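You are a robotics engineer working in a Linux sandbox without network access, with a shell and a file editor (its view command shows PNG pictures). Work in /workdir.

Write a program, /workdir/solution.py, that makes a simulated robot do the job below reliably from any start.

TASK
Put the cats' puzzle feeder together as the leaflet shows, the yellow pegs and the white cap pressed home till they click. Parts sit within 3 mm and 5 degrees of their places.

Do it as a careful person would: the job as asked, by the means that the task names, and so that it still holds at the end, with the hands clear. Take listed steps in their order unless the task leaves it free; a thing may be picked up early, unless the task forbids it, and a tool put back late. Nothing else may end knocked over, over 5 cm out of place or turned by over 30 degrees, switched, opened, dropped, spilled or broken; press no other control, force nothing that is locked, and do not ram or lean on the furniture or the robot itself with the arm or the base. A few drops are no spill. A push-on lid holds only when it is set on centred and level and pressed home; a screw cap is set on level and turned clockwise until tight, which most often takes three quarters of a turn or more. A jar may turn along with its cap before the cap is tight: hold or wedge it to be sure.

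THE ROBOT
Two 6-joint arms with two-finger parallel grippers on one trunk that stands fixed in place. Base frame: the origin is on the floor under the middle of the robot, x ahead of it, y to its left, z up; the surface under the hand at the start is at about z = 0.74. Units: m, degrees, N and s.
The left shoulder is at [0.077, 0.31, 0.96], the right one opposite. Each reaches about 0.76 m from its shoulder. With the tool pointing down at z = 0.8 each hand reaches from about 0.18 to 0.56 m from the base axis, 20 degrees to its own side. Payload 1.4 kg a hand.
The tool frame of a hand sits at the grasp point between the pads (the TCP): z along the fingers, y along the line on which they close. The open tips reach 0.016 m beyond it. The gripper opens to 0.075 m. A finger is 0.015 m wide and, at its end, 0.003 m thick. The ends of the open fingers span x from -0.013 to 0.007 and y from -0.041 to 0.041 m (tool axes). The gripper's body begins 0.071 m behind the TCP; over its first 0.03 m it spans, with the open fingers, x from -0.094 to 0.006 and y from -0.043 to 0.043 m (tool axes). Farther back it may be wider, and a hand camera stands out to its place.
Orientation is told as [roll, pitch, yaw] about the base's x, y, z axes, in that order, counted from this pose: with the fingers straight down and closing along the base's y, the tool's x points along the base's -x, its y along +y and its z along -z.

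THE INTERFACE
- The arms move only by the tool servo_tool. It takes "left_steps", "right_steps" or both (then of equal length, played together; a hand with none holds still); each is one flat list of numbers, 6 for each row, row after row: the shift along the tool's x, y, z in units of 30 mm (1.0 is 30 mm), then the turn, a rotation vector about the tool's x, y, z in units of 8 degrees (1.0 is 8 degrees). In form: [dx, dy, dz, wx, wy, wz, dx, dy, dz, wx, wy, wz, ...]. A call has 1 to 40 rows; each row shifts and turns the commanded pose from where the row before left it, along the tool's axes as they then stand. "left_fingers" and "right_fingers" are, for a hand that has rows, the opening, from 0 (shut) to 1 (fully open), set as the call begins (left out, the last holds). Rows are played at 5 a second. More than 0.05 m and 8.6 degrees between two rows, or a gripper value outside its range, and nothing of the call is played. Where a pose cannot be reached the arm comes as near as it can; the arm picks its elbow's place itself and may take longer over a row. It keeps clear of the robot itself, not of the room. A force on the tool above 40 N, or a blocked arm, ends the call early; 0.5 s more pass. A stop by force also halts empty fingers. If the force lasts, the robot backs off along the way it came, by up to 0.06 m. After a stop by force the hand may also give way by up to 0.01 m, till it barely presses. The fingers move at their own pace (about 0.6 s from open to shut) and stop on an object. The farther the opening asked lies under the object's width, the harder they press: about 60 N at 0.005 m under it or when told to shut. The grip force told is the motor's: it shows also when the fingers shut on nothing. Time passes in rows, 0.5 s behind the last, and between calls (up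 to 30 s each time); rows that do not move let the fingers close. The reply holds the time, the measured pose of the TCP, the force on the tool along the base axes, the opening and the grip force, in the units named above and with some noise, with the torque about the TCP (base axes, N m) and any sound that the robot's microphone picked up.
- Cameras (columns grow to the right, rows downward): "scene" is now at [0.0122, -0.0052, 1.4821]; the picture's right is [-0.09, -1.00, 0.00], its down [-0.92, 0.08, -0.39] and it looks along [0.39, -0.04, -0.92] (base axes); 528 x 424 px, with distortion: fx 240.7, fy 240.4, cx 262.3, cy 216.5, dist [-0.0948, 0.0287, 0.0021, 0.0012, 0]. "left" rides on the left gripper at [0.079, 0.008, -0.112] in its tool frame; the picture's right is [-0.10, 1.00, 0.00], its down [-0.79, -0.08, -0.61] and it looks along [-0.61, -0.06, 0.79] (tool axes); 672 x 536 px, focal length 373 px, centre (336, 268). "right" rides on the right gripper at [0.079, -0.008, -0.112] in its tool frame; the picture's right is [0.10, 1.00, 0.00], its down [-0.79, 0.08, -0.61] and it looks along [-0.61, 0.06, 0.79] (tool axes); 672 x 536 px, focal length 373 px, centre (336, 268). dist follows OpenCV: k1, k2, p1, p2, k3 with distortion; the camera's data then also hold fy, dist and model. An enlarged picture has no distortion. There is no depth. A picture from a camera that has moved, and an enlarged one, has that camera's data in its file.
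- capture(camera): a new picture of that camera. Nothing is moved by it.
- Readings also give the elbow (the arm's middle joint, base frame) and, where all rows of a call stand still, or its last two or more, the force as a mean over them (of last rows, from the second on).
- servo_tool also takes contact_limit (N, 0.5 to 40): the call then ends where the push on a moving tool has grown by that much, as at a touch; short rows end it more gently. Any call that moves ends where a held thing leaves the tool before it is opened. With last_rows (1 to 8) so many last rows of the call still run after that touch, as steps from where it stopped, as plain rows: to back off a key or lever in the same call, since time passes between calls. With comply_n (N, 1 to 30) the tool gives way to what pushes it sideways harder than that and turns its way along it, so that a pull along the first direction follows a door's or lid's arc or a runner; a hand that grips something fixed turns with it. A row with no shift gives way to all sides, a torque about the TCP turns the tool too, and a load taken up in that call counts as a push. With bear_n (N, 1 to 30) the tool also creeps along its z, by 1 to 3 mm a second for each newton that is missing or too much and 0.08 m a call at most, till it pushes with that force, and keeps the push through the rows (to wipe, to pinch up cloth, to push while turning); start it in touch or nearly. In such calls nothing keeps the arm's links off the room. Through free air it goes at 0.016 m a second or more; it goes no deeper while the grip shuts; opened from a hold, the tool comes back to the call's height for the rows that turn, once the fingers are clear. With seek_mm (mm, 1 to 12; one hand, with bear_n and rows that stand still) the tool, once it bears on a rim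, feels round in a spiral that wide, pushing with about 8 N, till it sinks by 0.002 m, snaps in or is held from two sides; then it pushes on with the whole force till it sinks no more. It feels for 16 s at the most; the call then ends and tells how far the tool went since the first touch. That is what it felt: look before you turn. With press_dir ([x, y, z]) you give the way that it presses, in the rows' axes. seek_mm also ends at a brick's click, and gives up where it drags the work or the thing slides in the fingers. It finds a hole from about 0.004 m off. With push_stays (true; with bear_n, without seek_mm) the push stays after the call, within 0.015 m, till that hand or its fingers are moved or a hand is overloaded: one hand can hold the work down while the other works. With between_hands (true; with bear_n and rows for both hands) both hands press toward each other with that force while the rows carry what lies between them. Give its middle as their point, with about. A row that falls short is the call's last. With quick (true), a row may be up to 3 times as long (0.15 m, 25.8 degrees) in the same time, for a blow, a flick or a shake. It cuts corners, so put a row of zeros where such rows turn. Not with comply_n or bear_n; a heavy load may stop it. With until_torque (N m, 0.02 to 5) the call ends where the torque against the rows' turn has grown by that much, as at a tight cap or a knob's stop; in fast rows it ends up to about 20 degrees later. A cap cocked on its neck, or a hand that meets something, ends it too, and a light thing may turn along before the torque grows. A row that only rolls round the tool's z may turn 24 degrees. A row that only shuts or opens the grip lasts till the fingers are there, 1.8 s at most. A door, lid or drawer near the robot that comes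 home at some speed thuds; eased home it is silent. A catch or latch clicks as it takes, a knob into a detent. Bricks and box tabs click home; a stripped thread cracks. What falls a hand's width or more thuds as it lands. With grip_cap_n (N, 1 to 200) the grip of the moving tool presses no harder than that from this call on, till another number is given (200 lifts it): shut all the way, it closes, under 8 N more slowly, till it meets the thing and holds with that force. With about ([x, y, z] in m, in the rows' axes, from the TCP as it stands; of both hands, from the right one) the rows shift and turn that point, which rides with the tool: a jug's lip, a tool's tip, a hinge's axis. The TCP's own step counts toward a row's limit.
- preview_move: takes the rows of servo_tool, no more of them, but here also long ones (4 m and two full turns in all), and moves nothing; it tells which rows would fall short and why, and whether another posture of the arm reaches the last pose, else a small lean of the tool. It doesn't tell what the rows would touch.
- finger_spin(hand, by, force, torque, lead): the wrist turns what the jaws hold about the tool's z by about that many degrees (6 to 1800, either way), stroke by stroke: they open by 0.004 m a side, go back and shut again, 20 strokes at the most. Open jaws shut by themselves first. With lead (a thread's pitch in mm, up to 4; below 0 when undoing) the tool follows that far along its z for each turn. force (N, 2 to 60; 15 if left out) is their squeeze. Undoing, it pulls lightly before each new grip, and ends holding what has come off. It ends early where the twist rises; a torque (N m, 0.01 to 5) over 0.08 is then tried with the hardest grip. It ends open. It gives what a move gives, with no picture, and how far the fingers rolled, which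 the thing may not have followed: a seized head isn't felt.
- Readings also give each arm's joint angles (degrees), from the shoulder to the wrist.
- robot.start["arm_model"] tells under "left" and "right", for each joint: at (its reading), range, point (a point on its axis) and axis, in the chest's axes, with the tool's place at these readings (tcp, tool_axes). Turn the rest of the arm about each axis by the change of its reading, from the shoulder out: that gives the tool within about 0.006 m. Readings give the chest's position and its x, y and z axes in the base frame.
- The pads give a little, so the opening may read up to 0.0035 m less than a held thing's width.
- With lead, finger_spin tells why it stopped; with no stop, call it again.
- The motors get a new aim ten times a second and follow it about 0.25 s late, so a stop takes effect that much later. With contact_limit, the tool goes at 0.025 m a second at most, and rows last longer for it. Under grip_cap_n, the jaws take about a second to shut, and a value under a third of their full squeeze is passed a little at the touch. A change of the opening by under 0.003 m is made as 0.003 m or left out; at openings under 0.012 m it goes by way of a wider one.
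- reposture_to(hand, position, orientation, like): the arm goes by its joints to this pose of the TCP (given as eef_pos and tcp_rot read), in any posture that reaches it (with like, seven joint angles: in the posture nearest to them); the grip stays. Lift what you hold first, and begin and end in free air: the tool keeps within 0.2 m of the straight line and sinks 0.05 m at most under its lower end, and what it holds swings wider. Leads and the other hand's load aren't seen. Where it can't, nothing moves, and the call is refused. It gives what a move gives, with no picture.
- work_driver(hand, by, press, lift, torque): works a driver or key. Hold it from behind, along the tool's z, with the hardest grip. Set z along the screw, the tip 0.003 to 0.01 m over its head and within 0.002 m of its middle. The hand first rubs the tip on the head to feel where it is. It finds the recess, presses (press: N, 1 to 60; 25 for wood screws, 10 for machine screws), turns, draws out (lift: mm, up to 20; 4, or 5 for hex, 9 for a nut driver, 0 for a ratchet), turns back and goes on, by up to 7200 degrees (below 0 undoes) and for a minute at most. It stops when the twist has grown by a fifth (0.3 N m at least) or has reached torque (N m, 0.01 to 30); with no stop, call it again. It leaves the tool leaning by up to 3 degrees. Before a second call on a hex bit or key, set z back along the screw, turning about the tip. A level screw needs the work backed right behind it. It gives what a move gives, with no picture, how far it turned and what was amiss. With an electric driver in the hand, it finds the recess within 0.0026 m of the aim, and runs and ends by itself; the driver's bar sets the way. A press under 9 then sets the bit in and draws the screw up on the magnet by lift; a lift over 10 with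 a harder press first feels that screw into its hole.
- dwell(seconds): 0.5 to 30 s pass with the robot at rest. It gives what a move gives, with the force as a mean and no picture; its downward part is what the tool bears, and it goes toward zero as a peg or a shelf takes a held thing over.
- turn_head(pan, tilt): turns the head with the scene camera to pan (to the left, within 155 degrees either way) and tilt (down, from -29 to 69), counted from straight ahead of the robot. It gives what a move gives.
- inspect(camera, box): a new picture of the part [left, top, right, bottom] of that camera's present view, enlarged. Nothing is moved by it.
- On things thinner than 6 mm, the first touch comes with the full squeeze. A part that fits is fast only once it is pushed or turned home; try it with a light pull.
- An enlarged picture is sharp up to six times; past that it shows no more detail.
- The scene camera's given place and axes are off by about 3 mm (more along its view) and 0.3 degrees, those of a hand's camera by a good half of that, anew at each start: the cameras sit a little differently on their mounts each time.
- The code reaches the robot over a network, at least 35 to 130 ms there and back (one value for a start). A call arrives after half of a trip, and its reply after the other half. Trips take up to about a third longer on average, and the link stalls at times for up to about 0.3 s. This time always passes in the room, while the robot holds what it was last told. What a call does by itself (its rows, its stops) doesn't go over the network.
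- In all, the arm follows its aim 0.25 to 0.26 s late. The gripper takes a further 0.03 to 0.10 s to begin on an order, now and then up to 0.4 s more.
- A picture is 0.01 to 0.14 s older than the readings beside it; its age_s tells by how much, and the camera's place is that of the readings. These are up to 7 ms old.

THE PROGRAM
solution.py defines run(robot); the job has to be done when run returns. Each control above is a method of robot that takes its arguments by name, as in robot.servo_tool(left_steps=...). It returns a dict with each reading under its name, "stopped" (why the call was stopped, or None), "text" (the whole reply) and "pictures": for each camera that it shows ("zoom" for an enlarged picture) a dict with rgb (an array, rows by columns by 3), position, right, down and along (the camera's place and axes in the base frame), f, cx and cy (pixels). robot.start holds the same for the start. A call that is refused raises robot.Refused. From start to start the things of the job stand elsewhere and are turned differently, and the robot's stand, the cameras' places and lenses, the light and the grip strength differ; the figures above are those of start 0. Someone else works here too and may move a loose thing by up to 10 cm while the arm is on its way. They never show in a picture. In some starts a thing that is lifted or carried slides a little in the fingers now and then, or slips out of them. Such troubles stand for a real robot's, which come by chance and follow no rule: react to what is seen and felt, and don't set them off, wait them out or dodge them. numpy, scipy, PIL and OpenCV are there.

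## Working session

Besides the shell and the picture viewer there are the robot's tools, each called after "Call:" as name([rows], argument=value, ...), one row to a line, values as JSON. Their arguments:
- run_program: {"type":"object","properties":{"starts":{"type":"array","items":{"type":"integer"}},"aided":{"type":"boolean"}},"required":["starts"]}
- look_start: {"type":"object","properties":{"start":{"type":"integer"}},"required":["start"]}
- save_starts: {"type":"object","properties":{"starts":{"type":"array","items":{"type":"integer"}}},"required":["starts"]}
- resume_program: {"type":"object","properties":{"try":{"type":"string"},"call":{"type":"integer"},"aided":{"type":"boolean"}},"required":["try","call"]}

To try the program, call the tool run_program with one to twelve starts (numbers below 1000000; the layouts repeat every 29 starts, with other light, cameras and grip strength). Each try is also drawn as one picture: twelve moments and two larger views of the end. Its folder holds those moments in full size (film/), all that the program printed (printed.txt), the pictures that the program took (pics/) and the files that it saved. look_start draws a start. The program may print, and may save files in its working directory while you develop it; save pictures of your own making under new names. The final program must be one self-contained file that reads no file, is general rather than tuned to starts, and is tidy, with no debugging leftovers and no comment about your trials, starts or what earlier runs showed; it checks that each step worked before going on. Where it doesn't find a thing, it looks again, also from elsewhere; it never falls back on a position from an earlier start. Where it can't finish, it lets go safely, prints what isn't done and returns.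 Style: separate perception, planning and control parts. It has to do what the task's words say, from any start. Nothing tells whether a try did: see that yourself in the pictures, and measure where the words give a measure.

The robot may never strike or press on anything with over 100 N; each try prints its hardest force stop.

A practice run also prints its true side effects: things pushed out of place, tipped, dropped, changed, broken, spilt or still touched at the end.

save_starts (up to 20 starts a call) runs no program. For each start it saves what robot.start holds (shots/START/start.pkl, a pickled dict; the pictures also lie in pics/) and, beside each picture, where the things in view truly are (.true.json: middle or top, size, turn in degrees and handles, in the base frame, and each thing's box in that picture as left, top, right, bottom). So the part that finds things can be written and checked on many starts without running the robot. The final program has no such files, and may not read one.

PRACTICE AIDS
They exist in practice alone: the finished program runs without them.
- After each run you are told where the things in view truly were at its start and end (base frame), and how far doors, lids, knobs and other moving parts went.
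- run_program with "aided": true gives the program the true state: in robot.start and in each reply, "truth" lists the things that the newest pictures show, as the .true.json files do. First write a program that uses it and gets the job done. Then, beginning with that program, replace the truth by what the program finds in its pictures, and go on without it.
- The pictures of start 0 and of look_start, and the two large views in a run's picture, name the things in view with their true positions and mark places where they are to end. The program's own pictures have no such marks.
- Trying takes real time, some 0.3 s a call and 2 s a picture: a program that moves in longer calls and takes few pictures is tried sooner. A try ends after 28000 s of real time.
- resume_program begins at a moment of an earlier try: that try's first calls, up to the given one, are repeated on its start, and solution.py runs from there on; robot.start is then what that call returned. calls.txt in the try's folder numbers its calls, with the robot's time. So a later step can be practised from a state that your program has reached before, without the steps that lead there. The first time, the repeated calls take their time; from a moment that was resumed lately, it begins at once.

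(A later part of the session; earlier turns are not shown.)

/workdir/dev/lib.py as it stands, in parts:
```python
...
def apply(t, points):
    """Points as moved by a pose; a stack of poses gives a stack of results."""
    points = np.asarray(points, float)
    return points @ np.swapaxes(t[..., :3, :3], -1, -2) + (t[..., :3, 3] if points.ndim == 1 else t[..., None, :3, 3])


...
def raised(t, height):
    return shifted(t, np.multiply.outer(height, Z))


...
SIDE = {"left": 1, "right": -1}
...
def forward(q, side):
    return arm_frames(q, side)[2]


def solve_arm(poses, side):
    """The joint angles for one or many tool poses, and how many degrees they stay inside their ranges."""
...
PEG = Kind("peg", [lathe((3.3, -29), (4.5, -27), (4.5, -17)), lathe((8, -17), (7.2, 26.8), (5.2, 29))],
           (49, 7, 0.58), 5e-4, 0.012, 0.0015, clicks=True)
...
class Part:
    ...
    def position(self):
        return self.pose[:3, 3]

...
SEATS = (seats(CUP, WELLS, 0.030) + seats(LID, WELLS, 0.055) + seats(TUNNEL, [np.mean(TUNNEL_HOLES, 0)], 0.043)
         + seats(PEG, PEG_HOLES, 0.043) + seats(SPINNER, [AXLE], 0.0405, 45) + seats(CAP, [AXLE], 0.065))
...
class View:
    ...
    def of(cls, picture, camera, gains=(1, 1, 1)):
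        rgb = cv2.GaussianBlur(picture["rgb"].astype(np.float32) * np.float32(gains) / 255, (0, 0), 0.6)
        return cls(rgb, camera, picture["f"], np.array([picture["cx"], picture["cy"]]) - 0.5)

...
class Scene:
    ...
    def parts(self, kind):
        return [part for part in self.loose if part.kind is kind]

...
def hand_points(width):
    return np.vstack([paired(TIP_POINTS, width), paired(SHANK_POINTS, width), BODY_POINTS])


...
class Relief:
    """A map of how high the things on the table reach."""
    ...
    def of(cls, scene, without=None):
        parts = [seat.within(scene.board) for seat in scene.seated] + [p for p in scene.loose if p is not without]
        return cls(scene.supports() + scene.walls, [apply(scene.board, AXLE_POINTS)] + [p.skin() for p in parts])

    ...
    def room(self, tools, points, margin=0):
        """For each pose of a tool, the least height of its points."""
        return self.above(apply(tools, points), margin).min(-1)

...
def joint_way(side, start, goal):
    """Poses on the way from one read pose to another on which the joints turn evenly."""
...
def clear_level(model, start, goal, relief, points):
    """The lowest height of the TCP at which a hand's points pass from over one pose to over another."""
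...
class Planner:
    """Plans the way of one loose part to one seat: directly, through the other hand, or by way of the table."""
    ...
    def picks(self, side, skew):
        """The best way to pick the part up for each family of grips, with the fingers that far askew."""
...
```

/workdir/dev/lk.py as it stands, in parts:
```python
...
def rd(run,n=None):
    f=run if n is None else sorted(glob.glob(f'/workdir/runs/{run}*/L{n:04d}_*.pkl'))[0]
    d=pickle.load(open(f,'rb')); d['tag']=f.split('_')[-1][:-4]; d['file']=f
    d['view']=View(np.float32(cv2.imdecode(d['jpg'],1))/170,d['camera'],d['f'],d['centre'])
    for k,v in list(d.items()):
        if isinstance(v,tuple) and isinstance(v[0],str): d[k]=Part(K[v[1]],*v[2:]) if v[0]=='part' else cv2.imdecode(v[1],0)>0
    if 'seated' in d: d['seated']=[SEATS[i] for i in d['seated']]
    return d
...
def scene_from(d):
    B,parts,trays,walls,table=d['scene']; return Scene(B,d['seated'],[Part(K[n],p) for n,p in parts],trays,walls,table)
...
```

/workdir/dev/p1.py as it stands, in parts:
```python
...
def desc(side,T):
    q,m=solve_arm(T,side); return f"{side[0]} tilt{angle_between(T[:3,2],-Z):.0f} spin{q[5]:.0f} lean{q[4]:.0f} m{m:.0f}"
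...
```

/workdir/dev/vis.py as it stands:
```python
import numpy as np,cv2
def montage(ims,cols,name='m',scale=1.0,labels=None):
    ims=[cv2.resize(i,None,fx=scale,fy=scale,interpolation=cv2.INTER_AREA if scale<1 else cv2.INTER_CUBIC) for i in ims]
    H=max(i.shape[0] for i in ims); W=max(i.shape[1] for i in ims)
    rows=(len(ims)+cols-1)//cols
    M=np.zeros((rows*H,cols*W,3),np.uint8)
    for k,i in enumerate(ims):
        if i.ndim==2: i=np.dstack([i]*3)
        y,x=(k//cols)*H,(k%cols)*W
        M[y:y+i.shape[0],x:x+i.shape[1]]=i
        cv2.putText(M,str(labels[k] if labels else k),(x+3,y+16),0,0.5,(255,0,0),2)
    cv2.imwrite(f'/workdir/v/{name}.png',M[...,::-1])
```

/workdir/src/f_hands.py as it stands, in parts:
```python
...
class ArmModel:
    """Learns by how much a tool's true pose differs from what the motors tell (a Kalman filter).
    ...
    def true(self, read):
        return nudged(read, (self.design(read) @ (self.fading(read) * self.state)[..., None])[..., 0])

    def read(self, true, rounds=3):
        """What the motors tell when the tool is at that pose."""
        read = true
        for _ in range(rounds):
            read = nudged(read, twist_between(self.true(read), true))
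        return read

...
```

View /workdir/v/m.png

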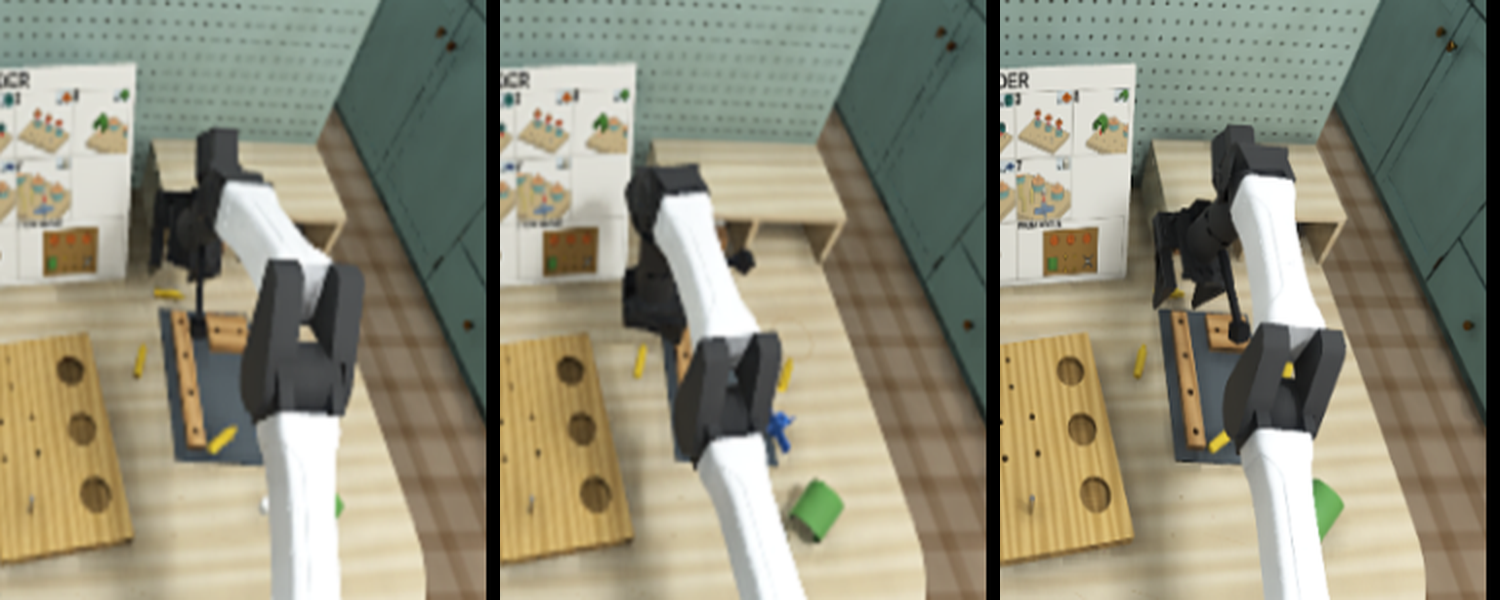

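```bash
cd /workdir && cat dev/lk.py; cat dev/z3.py; cat dev/y5.py | head -40; cat dev/build.py
```

```text
from lib import *
from vis import *
import glob,sys,os
K={k.name:k for k in KINDS}
def rd(run,n=None):
    f=run if n is None else sorted(glob.glob(f'/workdir/runs/{run}*/L{n:04d}_*.pkl'))[0]
    d=pickle.load(open(f,'rb')); d['tag']=f.split('_')[-1][:-4]; d['file']=f
    d['view']=View(np.float32(cv2.imdecode(d['jpg'],1))/170,d['camera'],d['f'],d['centre'])
    for k,v in list(d.items()):
        if isinstance(v,tuple) and isinstance(v[0],str): d[k]=Part(K[v[1]],*v[2:]) if v[0]=='part' else cv2.imdecode(v[1],0)>0
    if 'seated' in d: d['seated']=[SEATS[i] for i in d['seated']]
    return d
def files(run,tag='*'): return sorted(glob.glob(f'/workdir/runs/{run}*/L*_{tag}.pkl'))
def dots(v,edges,hidden=None,tol=.0006):
    im=np.uint8(np.clip(v.rgb*255,0,255))
    if hidden is not None: im[hidden^(cv2.erode(np.uint8(hidden),np.ones((3,3)))>0)]=(255,0,255)
    for e in edges:
        if not len(e.points): continue
        t=max(.9,tol*v.scale(e.points.mean(0)))
        for p,d,w in zip(v.project(e.points),e.offsets,e.weights):
            cv2.circle(im,tuple(np.int32(np.rint(p*4))),7,(0,255,0) if w>.5 and abs(d)<t else (255,0,0) if w>.5 else (0,0,255),-1,shift=2)
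    return im
def scene_from(d):
    B,parts,trays,walls,table=d['scene']; return Scene(B,d['seated'],[Part(K[n],p) for n,p in parts],trays,walls,table)
def show(d):
    v=d['view']
    if d['tag']=='board': return dots(v,board_edges(v,d['seen'],d['seated'],.0008,d['hidden']),d['hidden'])
    if d['tag']=='survey':
        im=np.uint8(np.clip(v.rgb*255,0,255))
        if d['scene']:
            sc=scene_from(d)
            for pcs in [[p] for p in sc.supports()]+[p.pieces() for p in sc.loose]:
                for p in v.project(silhouette(v,pcs,5)[0]): cv2.circle(im,tuple(np.int32(np.clip(p,-9,9999))),1,(255,0,0),-1)
        return im[:,200:-200]
    if d['tag']=='fingers': return dots(v,[])
    return dots(v,part_edges(v,d['seen'],.0006,d['hidden']),d['hidden'])
if __name__=='__main__':
    a=[x for x in sys.argv[1:] if '=' not in x]; o=dict(x.split('=') for x in sys.argv[1:] if '=' in x)
    ims=[];lab=[];run=None
    for x in a:
        if '_' in x: run=x+'/../'+x if 0 else x; continue
        ims.append(show(rd(glob.glob(f'/workdir/runs/{run}/L{int(x):04d}_*.pkl')[0]))); lab.append(run[4:].replace('start','')+':'+x)
    montage(ims,int(o.get('c',3)),scale=float(o.get('s',.85)),labels=lab)
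from lk import *
import lib
from p1 import desc
sc=scene_from(rd(sys.argv[1],int(sys.argv[2]))); seat=next_seat(sc); models={h:ArmModel(h) for h in SIDE}
for part in sc.parts(seat.kind):
    pl=Planner(sc,part,seat,models); print(part.position.round(3),round(part.tilt),round(heading(part.pose[:3,2])))
    for skew in (0,-20,20):
        ps=sorted([p for s in SIDE for p in pl.picks(s,skew)],key=lambda p:-p.merit)
        for p in ps[:5]: print('  ',skew,round(p.merit,2),desc(p.side,p.tool),p.grip.family,f'w{p.grip.width*1000:.0f}+{(p.opening-p.grip.width)*1000:.0f}')
def run(robot):
    np.set_printoptions(precision=1,suppress=True,linewidth=200)
    side='right'
    def rd(r):
        roll,pitch,yaw=r[side+'_tcp_rot']; return pose(rot(Z, yaw) @ rot(Y, pitch) @ rot(X, roll) @ DOWN, r[side + "_eef_pos"])
    def series(n=10):
        out=[];g0=None
        for i in range(n):
            p=robot.capture(camera=side)['pictures'][side]
            g=np.float32(cv2.cvtColor(p['rgb'],cv2.COLOR_RGB2GRAY))[0:220]
            if g0 is None: g0=g; z0=p['position'][2]
            (dx,dy),_=cv2.phaseCorrelate(g0,g,cv2.createHanningWindow(g.shape[::-1],cv2.CV_32F))
            out.append(f"{(p['position'][2]-z0)*1000:.0f}/{dx:.0f},{dy:.0f}")
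            t=time.process_time()
            while time.process_time()-t<.05: pass
        print('   ',' '.join(out))
    r=robot.dwell(seconds=.5)
    def step(v,n=1):
        global r_
        T=rd(r); q=robot.servo_tool(**{side+'_steps':[*(T[:3,:3].T@np.array(v)/30/n),0,0,0]*n})
        print(v,rd(q)[:3,3]*1000,q[side+'_joint angles'],q['time'],[l[:90] for l in q['text'].split('\n') if not l.startswith(('left','right','chest','head','time'))]); return q
    step((0,0,25),2)
    for k in range(4):
        step((0,0,-25),2); series()
        step((-6,0,25),2)
    print(robot.dwell(seconds=.5)['time'])
import sys,glob
final='--final' in sys.argv
extra=[a for a in sys.argv[1:] if not a.startswith('--')]
files=sorted(glob.glob('/workdir/src/*.py'))
txt=''.join(open(f).read() for f in files)
if final: txt=''.join(l for l in txt.splitlines(True) if not l.rstrip().endswith('#dbg')).rstrip()+'\n'
open('/workdir/dev/lib.py','w').write(txt)
if '--lib' not in sys.argv:
    open('/workdir/solution.py','w').write(txt+''.join('\n'+open(f).read() for f in extra))
```

View /workdir/runs/025_start7/film.png

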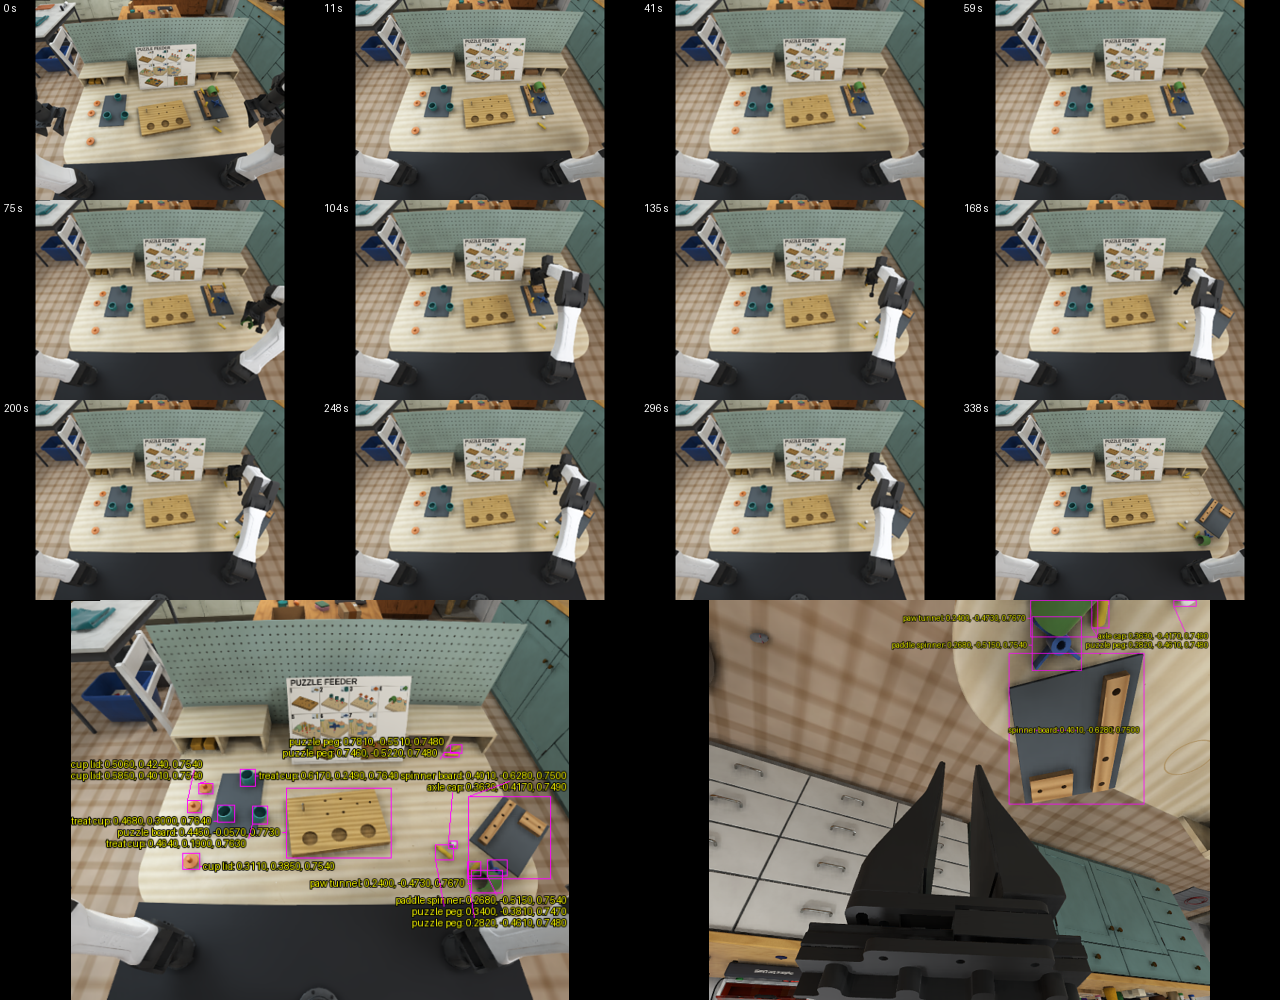

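```bash
cd /workdir && awk '$1>=66 && $1<=95' runs/025_start7/log.txt | cut -c1-250; sed -n 68,95p runs/025_start7/calls.txt | tr '\n' ';'; sed -n 1,60p src/e_finding.py
```

```text
69 SURVEY real 137 cpu 18 sim 84 [441.4 -56.8] 97.95 seated 0 loose 13 trays 4
69 PEG [637.2 -364.4 754.6] moved [0.0 0.0 0.0]
69 TRY across -1.1 right r0.57 tilt29 spin16 lean9 m19 el60 w16+3 sc-1
71   part peg [-0.0 0.1 -2.2] turn 3.96 score 0.94
73   check peg [-0.3 -1.4 -0.2] turn 0.31 score 0.76
74     go r [1.3 -1.9 6.3 | -0.1 -0.8 -0.1] w 19.50
75     go r [-2.2 1.4 -0.5 | 0.1 0.1 0.1] w 19.50
75   reached r [-2.2 1.4 -2.5 | -0.2 -0.3 -0.1] along 2.45
76   grip 14.40
78   held peg [-0.5 0.0 0.4 | 0.1 -0.9 0.3] score 0.87
78 RESULT ok across -1.1 right r0.57 tilt29 spin16 lean9 m19 el60 w16+3 sc-1 held [-0.5 0.0 0.4 | 0.1 -0.9 0.3] 0.87
80   press 2 3 False z 26.59
81   eased z 25.50
82   let go z 25.29
83     go r [-11.6 2.4 -16.8 | 0.6 2.9 -0.2] w 27.00
93 SURVEY real 187 cpu 25 sim 116 [441.4 -56.8] 97.95 seated 0 loose 12 trays 4
93 PEG [655.5 -487.5 747.6] moved [18.3 -123.1 -7.0]
93 TRY acrosss -0.9 right r0.61 tilt34 spin1 lean1 m14 el50 w16+14 sc0
95   part peg [4.5 0.4 -5.6] turn 1.05 score 0.95
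68 85.0 s inspect;69 85.0 s inspect;70 97.2 s servo_tool;71 97.2 s inspect;72 98.4 s servo_tool;73 98.4 s inspect;74 99.5 s servo_tool;75 100.9 s servo_tool;76 102.2 s servo_tool;77 103.6 s servo_tool;78 103.7 s inspect;79 105.1 s servo_tool;80 106.3 s servo_tool;81 107.2 s servo_tool;82 108.4 s servo_tool;83 110.0 s servo_tool;84 111.0 s servo_tool;85 115.6 s servo_tool;86 115.7 s inspect;87 115.8 s inspect;88 115.9 s inspect;89 116.0 s inspect;90 116.1 s inspect;91 116.2 s inspect;92 116.3 s inspect;93 116.3 s inspect;94 127.8 s servo_tool;95 127.9 s inspect;# ======================================================================================================================
# Perception: finding the board, the trays and the parts
# ======================================================================================================================

WORK_LOW, WORK_HIGH = np.array([0.16, -0.72]), np.array([0.86, 0.72])  # the part of the table that is searched
SHELVES = 0.78  # nothing beyond this x is within reach
CELL = 0.004  # the grain of the plan view


def plan_points(cells):
    return WORK_LOW + np.asarray(cells)[..., ::-1] * CELL


def plan_cells(points):
    return (np.asarray(points)[..., 1::-1] - WORK_LOW[::-1]) / CELL


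def plan_view(view, z):
    """The picture redrawn from straight above for things at the level z; rows run along x, columns along y."""
    x, y = np.meshgrid(*(np.arange(low, high, CELL) for low, high in zip(WORK_LOW, WORK_HIGH)), indexing="ij")
    pixels = view.project(np.stack([x, y, np.full_like(x, z)], -1))
    return view.colours(pixels) * view.inside(pixels)[..., None]


def largest_patch(mask):
    """The corners of the convex hull round the largest patch of a plan view's mask, on the table."""
    count, labels, stats, _ = cv2.connectedComponentsWithStats(
        cv2.morphologyEx(np.uint8(mask), cv2.MORPH_OPEN, np.ones((3, 3))))
    if count < 2:
        return np.zeros((0, 3)), 0
    patch = 1 + np.argmax(stats[1:, cv2.CC_STAT_AREA])
    corners = plan_points(cv2.convexHull(cv2.findNonZero(np.uint8(labels == patch)))[:, 0])
    return np.c_[corners, np.full(len(corners), TABLE)], stats[patch, cv2.CC_STAT_AREA] * CELL ** 2


def find_table(view):
    hue, saturation, value = hsv(plan_view(view, TABLE))
    return largest_patch((np.abs(hue - 43) < 7) & (np.abs(saturation - 0.25) < 0.12) & (value > 0.3))[0]


def find_walls(view):
    """The shelves at the back and the upright leaflet, as convex pieces."""
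    _, saturation, value = hsv(plan_view(view, TABLE))
    paper = np.uint8((saturation < 0.17) & (value > 0.5))
    paper[:int((0.62 - WORK_LOW[0]) / CELL)] = 0
    foot, area = largest_patch(cv2.morphologyEx(paper, cv2.MORPH_CLOSE, np.ones((3, 3))))
    shelves = box_corners((SHELVES, -1, TABLE), (1.2, 1, TABLE + 0.13))
    return [shelves, np.vstack([foot, foot + 0.3 * Z])] if area > 0.003 else [shelves]


def find_rectangle(evidence, half):
    """The level pose on the table at which a rectangle of that half size best covers the evidence, and its score."""
    size = int(np.linalg.norm(half) / CELL) + 5
    x, y = np.meshgrid(*[np.arange(-size, size + 1) * CELL] * 2, indexing="ij")
    best = (-np.inf, None)
    for yaw in range(0, 180, 3):
        c, s = np.cos(np.radians(yaw)), np.sin(np.radians(yaw))
        beyond = np.maximum(np.abs(c * x + s * y) - half[0], np.abs(c * y - s * x) - half[1])
        kernel = np.float32(ramp(beyond, CELL / 2, -CELL / 2) * 2 - (beyond < 3 * CELL))
        fit = cv2.filter2D(np.float32(evidence), -1, kernel / (4 * half[0] * half[1] / CELL ** 2),
```

```bash
cd /workdir/dev && python3 lk.py 025_start7 69 71 73 78 93 c=3 s=.7; grep -n -i -E "stand|rail|TRAY" ../src/c_things.py ../src/e_finding.py | head -30
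```

```text
../src/c_things.py:91:# The trays that the parts come on; the larger one bears a rack for the pegs and a stand for the tunnel.
../src/c_things.py:93:CUP_TRAY = [block((-125, -80, 0), (125, 80, 6))]
../src/c_things.py:94:SPINNER_TRAY = [block((-125, -85, 0), (125, 85, 6)), block((-110, 37, 6), (110, 65, 20)),
../src/c_things.py:171:    """The orientations in which a part may be found: also standing in holes, or propped on an edge."""
../src/e_finding.py:2:# Perception: finding the board, the trays and the parts
../src/e_finding.py:140:def find_trays(view):
../src/e_finding.py:141:    """The convex pieces of the trays."""
../src/e_finding.py:159:        model = SPINNER_TRAY if max(wood) > 0.25 else CUP_TRAY
../src/e_finding.py:160:        frame = fit_tray(view, turned[int(np.argmax(wood))], model)
../src/e_finding.py:165:def fit_tray(view, guess, model):
../src/e_finding.py:274:    """Slides a part along the line of sight till what is seen of it stands on something."""
../src/e_finding.py:278:        borne &= part.kind.skin[:, 2] > -0.0172  # its pins may stand in holes
../src/e_finding.py:298:def stands_out(view, colours):
../src/e_finding.py:316:            likes[kind] *= stands_out(view, colours)
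../src/e_finding.py:351:    """What stands where."""
../src/e_finding.py:355:    trays: list
../src/e_finding.py:360:        return self.trays + [apply(self.board, BOARD_PIECE)]
../src/e_finding.py:363:        """The convex pieces of what stands on the board."""
../src/e_finding.py:382:    def standing_in(self, seat):
../src/e_finding.py:383:        """The loose part that stands in a seat without having been pressed home, or None."""
../src/e_finding.py:404:    """The parts that stand in the seats that are due."""
../src/e_finding.py:437:    scene = Scene(board, seated, [], find_trays(view), find_walls(view), find_table(view))
```

View /workdir/v/m.png

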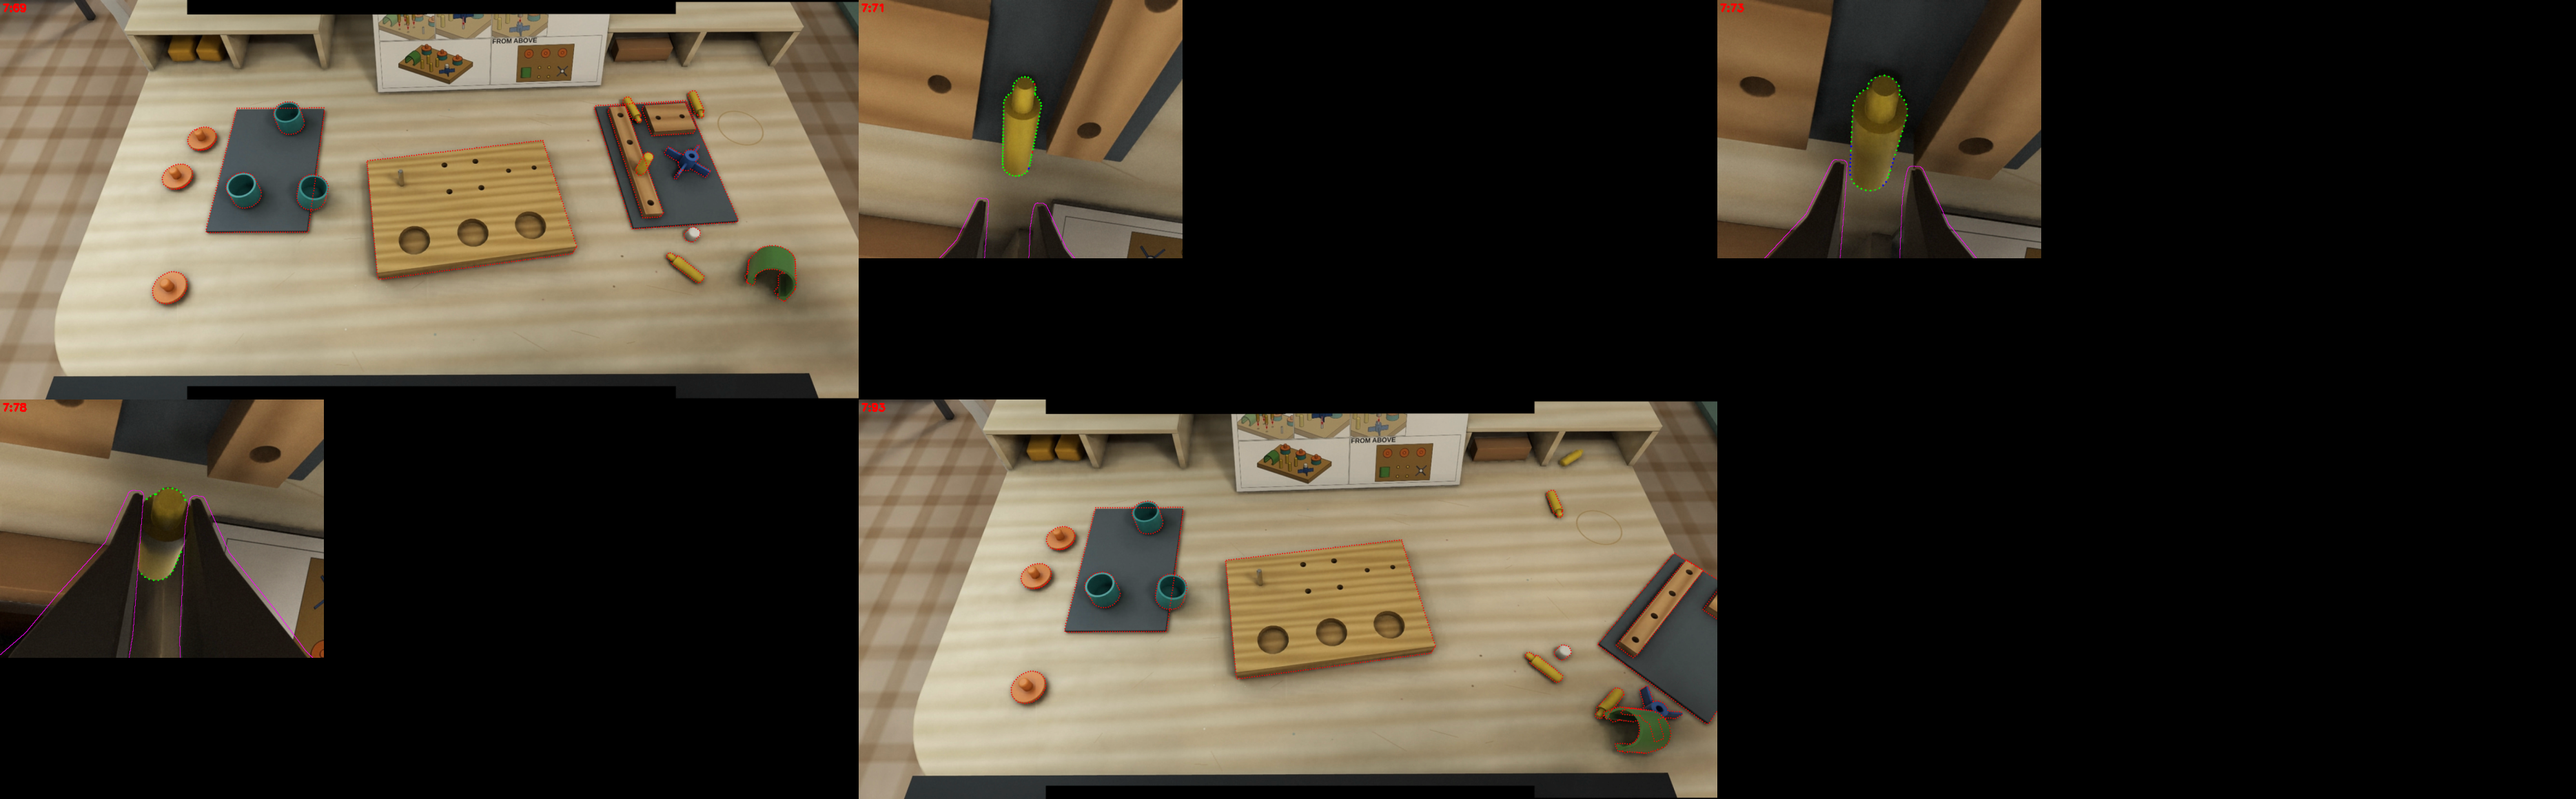

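```bash
cd /workdir/dev && cat > q1.py <<'E'
from lk import *
from p1 import desc
np.set_printoptions(precision=1,suppress=True,linewidth=200)
sc=scene_from(rd('025_start12',95)); models={h:ArmModel(h) for h in SIDE}
part=max(sc.parts(PEG),key=lambda p:p.position[0]); pl=Planner(sc,part,SEATS[7],models)
ps=sorted(pl.picks('right',0),key=lambda p:-p.merit)
m=models['right']; park=m.true(forward(np.array([-70, 0, 95, 75, 0, 0]),'right'))
for p in ps[:4]:
    goal=raised(p.tool,.045); pts=hand_points(p.opening)[::2]; R=Relief.of(sc)
    lv=clear_level(m,park,goal,R,pts); g=raised(goal,max(lv-goal[2,3],0))
    way=joint_way('right',m.read(park),m.read(g)); q=solve_arm(way,'right')[0]
    print(round(p.merit,2),desc('right',p.tool),'level',lv,goal[2,3],len(way),q[-1], 'maxx',apply(goal,pts)[:,0].max().round(3)*1000, 'room',R.room(goal,pts,.02)*1000)
print(sc.walls[1].min(0)*1000,sc.walls[1].max(0)*1000)
E
python3 q1.py; sed -n 1,75p ../src/f_hands.py
```

```text
-1.11 r tilt30 spin78 lean-12 m12 level 0.8998672698605904 0.8038672698605903 25 [  6.1  73.6  21.8  64.4 -11.5  78.2] maxx 702.0 room -187.14611594671226
-1.13 r tilt30 spin81 lean-0 m17 level 0.8038676684978632 0.8038676684978632 26 [ 3.  64.4 52.9 32.4 -0.2 81.1] maxx 702.0 room 25.47297124089343
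-1.3 r tilt30 spin78 lean-12 m13 level 0.9024578459123975 0.8064578459123974 26 [  6.2  71.7  21.8  63.  -11.6  78.1] maxx 701.0 room -184.55553989490514
-1.31 r tilt30 spin81 lean-0 m17 level 0.8064583641408521 0.8064583641408521 26 [ 3.  63.7 53.7 32.3 -0.2 81.1] maxx 700.0 room 28.063666883882398
[ 692. -276.  740.] [ 856.  200. 1040.]
# ======================================================================================================================
# Perception: what the hands' cameras tell
# ======================================================================================================================

def about(origin, other):
    """The matrix that turns a twist about one origin into the same motion as a twist about another."""
    return np.block([[np.eye(3), np.cross(other - origin, np.eye(3))], [np.zeros((3, 3)), np.eye(3)]])


class ArmModel:
    """Learns by how much a tool's true pose differs from what the motors tell (a Kalman filter).

    The unknowns are offsets of the joints, the tool and the arm's base, the joints' sag and play under the links'
    weight, and a remainder that holds only near the place where it was measured.
    """
    LASTING = np.r_[[0.04] * 6, [0.003] * 3, [0.02] * 3, [0.004] * 3, [0.02] * 3, 0.003, 0.003, 0.01, 0.01, [0.01] * 3]
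    LOCAL = np.r_[[0.0015] * 3, [0.005] * 3]
    LOCAL_REACH = 0.15
    MASSES = np.array([1.4, 1.0, 0.45, 0.4, 0.6])

    def __init__(self, side):
        self.side = side
        self.state = np.zeros(len(self.LASTING) + 6)
        self.covariance = np.diag(np.r_[self.LASTING, self.LOCAL] ** 2)
        self.measured_at = np.eye(4)

    def design(self, read):
        """The tool's twist for each unknown."""
        points, axes, _ = arm_frames(solve_arm(read, self.side)[0], self.side)
        joints = np.swapaxes(np.concatenate([np.cross(axes, read[..., None, :3, 3] - points), axes], -1), -1, -2)
        middles = np.stack([points[..., 1:3, :].mean(-2), points[..., 2:4, :].mean(-2), points[..., 3, :],
                            points[..., 4, :], apply(read, (-0.04, 0, -0.11))], -2)
        moments = np.triu(np.tile(self.MASSES, (5, 1))) @ middles - np.cumsum(self.MASSES[::-1])[::-1, None] * points[..., 1:, :]
        torques = np.sum(np.cross(moments, -9.8 * Z) * axes[..., 1:, :], -1)[..., None, :]
        tool, plain = np.zeros(joints.shape), np.broadcast_to(np.eye(6), joints.shape)
        tool[..., :3, :3] = tool[..., 3:, 3:] = read[..., :3, :3]
        return np.concatenate([joints, tool, plain, joints[..., 1:5] * torques[..., :4],
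                               joints[..., 3:] * np.tanh(torques[..., 2:] / 0.05), plain], -1)

    def fading(self, read):
        """The share of each unknown that holds at a pose: the remainder fades with the way from where it was measured."""
        distance, angle = gap(read, self.measured_at)
        kept = np.exp(-((distance + 0.002 * angle) / self.LOCAL_REACH) ** 2 / 2)
        return np.where(np.arange(len(self.state)) < len(self.LASTING), 1.0, kept[..., None])

    def belief(self, read):
        """The state and its covariance at a pose."""
        fading = self.fading(read)
        fresh = np.diag(np.r_[0 * self.LASTING, (1.08 - fading[-1] ** 2) * self.LOCAL ** 2])
        return fading * self.state, self.covariance * np.outer(fading, fading) + fresh

    def true(self, read):
        return nudged(read, (self.design(read) @ (self.fading(read) * self.state)[..., None])[..., 0])

    def read(self, true, rounds=3):
        """What the motors tell when the tool is at that pose."""
        read = true
        for _ in range(rounds):
            read = nudged(read, twist_between(self.true(read), true))
        return read

    def spread(self, read, origin):
        """The covariance of the tool's twist about an origin."""
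        design = about(read[:3, 3], origin) @ self.design(read)
        return design @ self.belief(read)[1] @ design.T

    def learn(self, read, expected, seen, spread, remaining):
        """Takes in that the hand's camera saw a thing elsewhere than expected.

        spread and remaining are the covariances of that difference before and after the fit.
        """
        state, covariance = self.belief(read)
        design, believed = self.design(read), self.true(read)
        implied = expected @ inverse(seen) @ believed
        change = about(read[:3, 3], expected[:3, 3])
```

```bash
cd /workdir/dev && for s in "4 146 149" "9 94 112" "10 80 85" "13 95 127"; do set -- $s; awk -v a=$2 -v b=$3 '$1>=a && $1<=b' ../runs/025_start$1/log.txt | grep -v -E "SURVEY|RESULT" | cut -c1-120; done; python3 lk.py 025_start4 148 025_start9 96 111 025_start10 82 84 025_start13 97 99 120 122 c=5 s=.7 2>&1 | tail -1
```

```text
146 PEG [708.9 -308.2 749.6] moved [11.6 1.1 1.2]
146 TRY rollS -2.4 right r0.65 tilt39 spin45 lean-5 m11 el44 w15+14 sc0
148   part peg [12.6 -30.5 -5.4] turn 171.76 score 0.32
148 SETBACK the right hand doesn't see the peg where it was
149   let go z 62.22
94 PEG [667.0 -330.4 750.7] moved [-0.3 1.0 -0.0]
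94 TRY across -0.6 right r0.61 tilt36 spin36 lean23 m8 el38 w16+14 sc0
97   part peg [29.9 -4.5 14.0] turn 76.21 score 0.19
97 SETBACK the right hand doesn't see the peg where it was
98   let go z 57.69
108 PEG [741.9 -336.8 748.8] moved [74.9 -6.5 -1.9]
108 PEG [681.6 -457.2 748.5] moved [1.0 1.9 0.3]
108 TRY roll -1.7 right r0.63 tilt40 spin31 lean-16 m12 el46 w16+14 sc0
111   part peg [-4.8 -9.6 -1.6] turn 175.85 score 0.94
111 SETBACK otherwise
112   let go z 62.43
80 PEG [688.8 -418.0 753.5] moved [-31.1 -44.3 5.1]
80 TRY across -2.6 right r0.63 tilt39 spin11 lean9 m14 el50 w16+2 sc-4
82   part peg [-3.0 -2.3 -0.5] turn 2.31 score 0.80
84   check peg [0.9 -1.8 -0.3] turn 0.28 score 0.26
84 SETBACK the peg has moved
85   let go z 37.94
95 PEG [716.9 -261.9 748.9] moved [44.0 2.1 0.3]
95 TRY rolls -2.1 right r0.65 tilt45 spin70 lean23 m16 el53 w16+14 sc0
98   part peg [8.7 10.8 -8.6] turn 2.81 score 0.94
100   check peg [-1.6 -1.4 0.7] turn 1.10 score 0.93
101     go r [-4.2 -1.2 -3.1 | -0.1 0.2 -0.2] w 30.20
102     go r [3.8 1.5 7.1 | 0.2 -0.9 0.0] w 30.20
103     go r [3.3 1.0 6.3 | 0.2 -0.8 0.1] w 30.20
103   reached r [3.8 0.8 5.4 | 0.3 -1.5 0.5] along -3.07
104   press 5 4 False z 15.74
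105 SETBACK the right fingers shut to 0.0000 m instead of 0.0160 m
106   let go z 12.13
107     go r [-1.5 -1.1 -16.1 | 0.2 1.0 0.2] w 16.00
118 PEG [588.4 -209.0 753.9] moved [-128.5 53.0 5.0]
118 TRY across -0.9 right r0.54 tilt20 spin-7 lean-2 m16 el54 w16+9 sc5
120   part peg [2.9 6.3 -1.4] turn 0.59 score 0.99
122   check peg [0.6 1.6 0.0] turn 0.30 score 0.95
123     go r [0.6 0.4 2.1 | -0.1 -0.2 0.2] w 25.00
124     go r [0.4 -4.1 13.3 | -0.7 -0.1 -0.2] w 25.10
125     go r [0.9 -3.2 11.9 | -0.6 -0.4 -0.1] w 25.10
125   reached r [0.9 -3.2 10.9 | -1.6 -0.8 -0.4] along -10.93
126 SETBACK the right fingers shut to 0.0000 m instead of 0.0160 m
127   let go z 13.81
IndexError: list index out of range
```

```bash
cd /workdir/dev && python3 lk.py 025_start4 148 025_start9 97 111 025_start10 82 84 025_start13 98 100 120 122 c=5 s=.65 2>&1 | tail -1; awk '$1>=80 && $1<=97' ../runs/025_start9/log.txt | cut -c1-150;  awk '$1>=132 && $1<=148' ../runs/025_start4/log.txt | cut -c1-150
```

```text
80   held peg [0.3 0.2 -0.4 | 0.1 4.6 0.1] score 0.86
80 RESULT ok acrosss -1.3 right r0.61 tilt39 spin31 lean23 m13 el48 w15+14 sc0 held [0.3 0.2 -0.4 | 0.1 4.6 0.1] 0.86
82   press 2 3 False z 21.81
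83   eased z 21.53
84   let go z 19.24
94 SURVEY real 180 cpu 24 sim 119 [437.9 -51.9] 99.15 seated 0 loose 12 trays 4
94 PEG [667.0 -330.4 750.7] moved [-0.3 1.0 -0.0]
94 TRY across -0.6 right r0.61 tilt36 spin36 lean23 m8 el38 w16+14 sc0
97   part peg [29.9 -4.5 14.0] turn 76.21 score 0.19
97 SETBACK the right hand doesn't see the peg where it was
97 RESULT FAIL across -0.6 right r0.61 tilt36 spin36 lean23 m8 el38 w16+14 sc0 the right hand doesn't see the peg where it was
132   held peg [-0.7 0.0 5.7 | 0.1 11.5 0.6] score 0.91
132 RESULT ok rolls -2.0 right r0.63 tilt31 spin75 lean-1 m12 el45 w16+14 sc0 held [-0.7 0.0 5.7 | 0.1 11.5 0.6] 0.91
134   press 2 3 False z 27.98
135   eased z 28.20
136   let go z 28.20
146 SURVEY real 296 cpu 53 sim 213 [507.5 82.2] -51.70 seated 0 loose 13 trays 4
146 PEG [708.9 -308.2 749.6] moved [11.6 1.1 1.2]
146 TRY rollS -2.4 right r0.65 tilt39 spin45 lean-5 m11 el44 w15+14 sc0
148   part peg [12.6 -30.5 -5.4] turn 171.76 score 0.32
148 SETBACK the right hand doesn't see the peg where it was
148 RESULT FAIL rollS -2.4 right r0.65 tilt39 spin45 lean-5 m11 el44 w15+14 sc0 the right hand doesn't see the peg where it was
```

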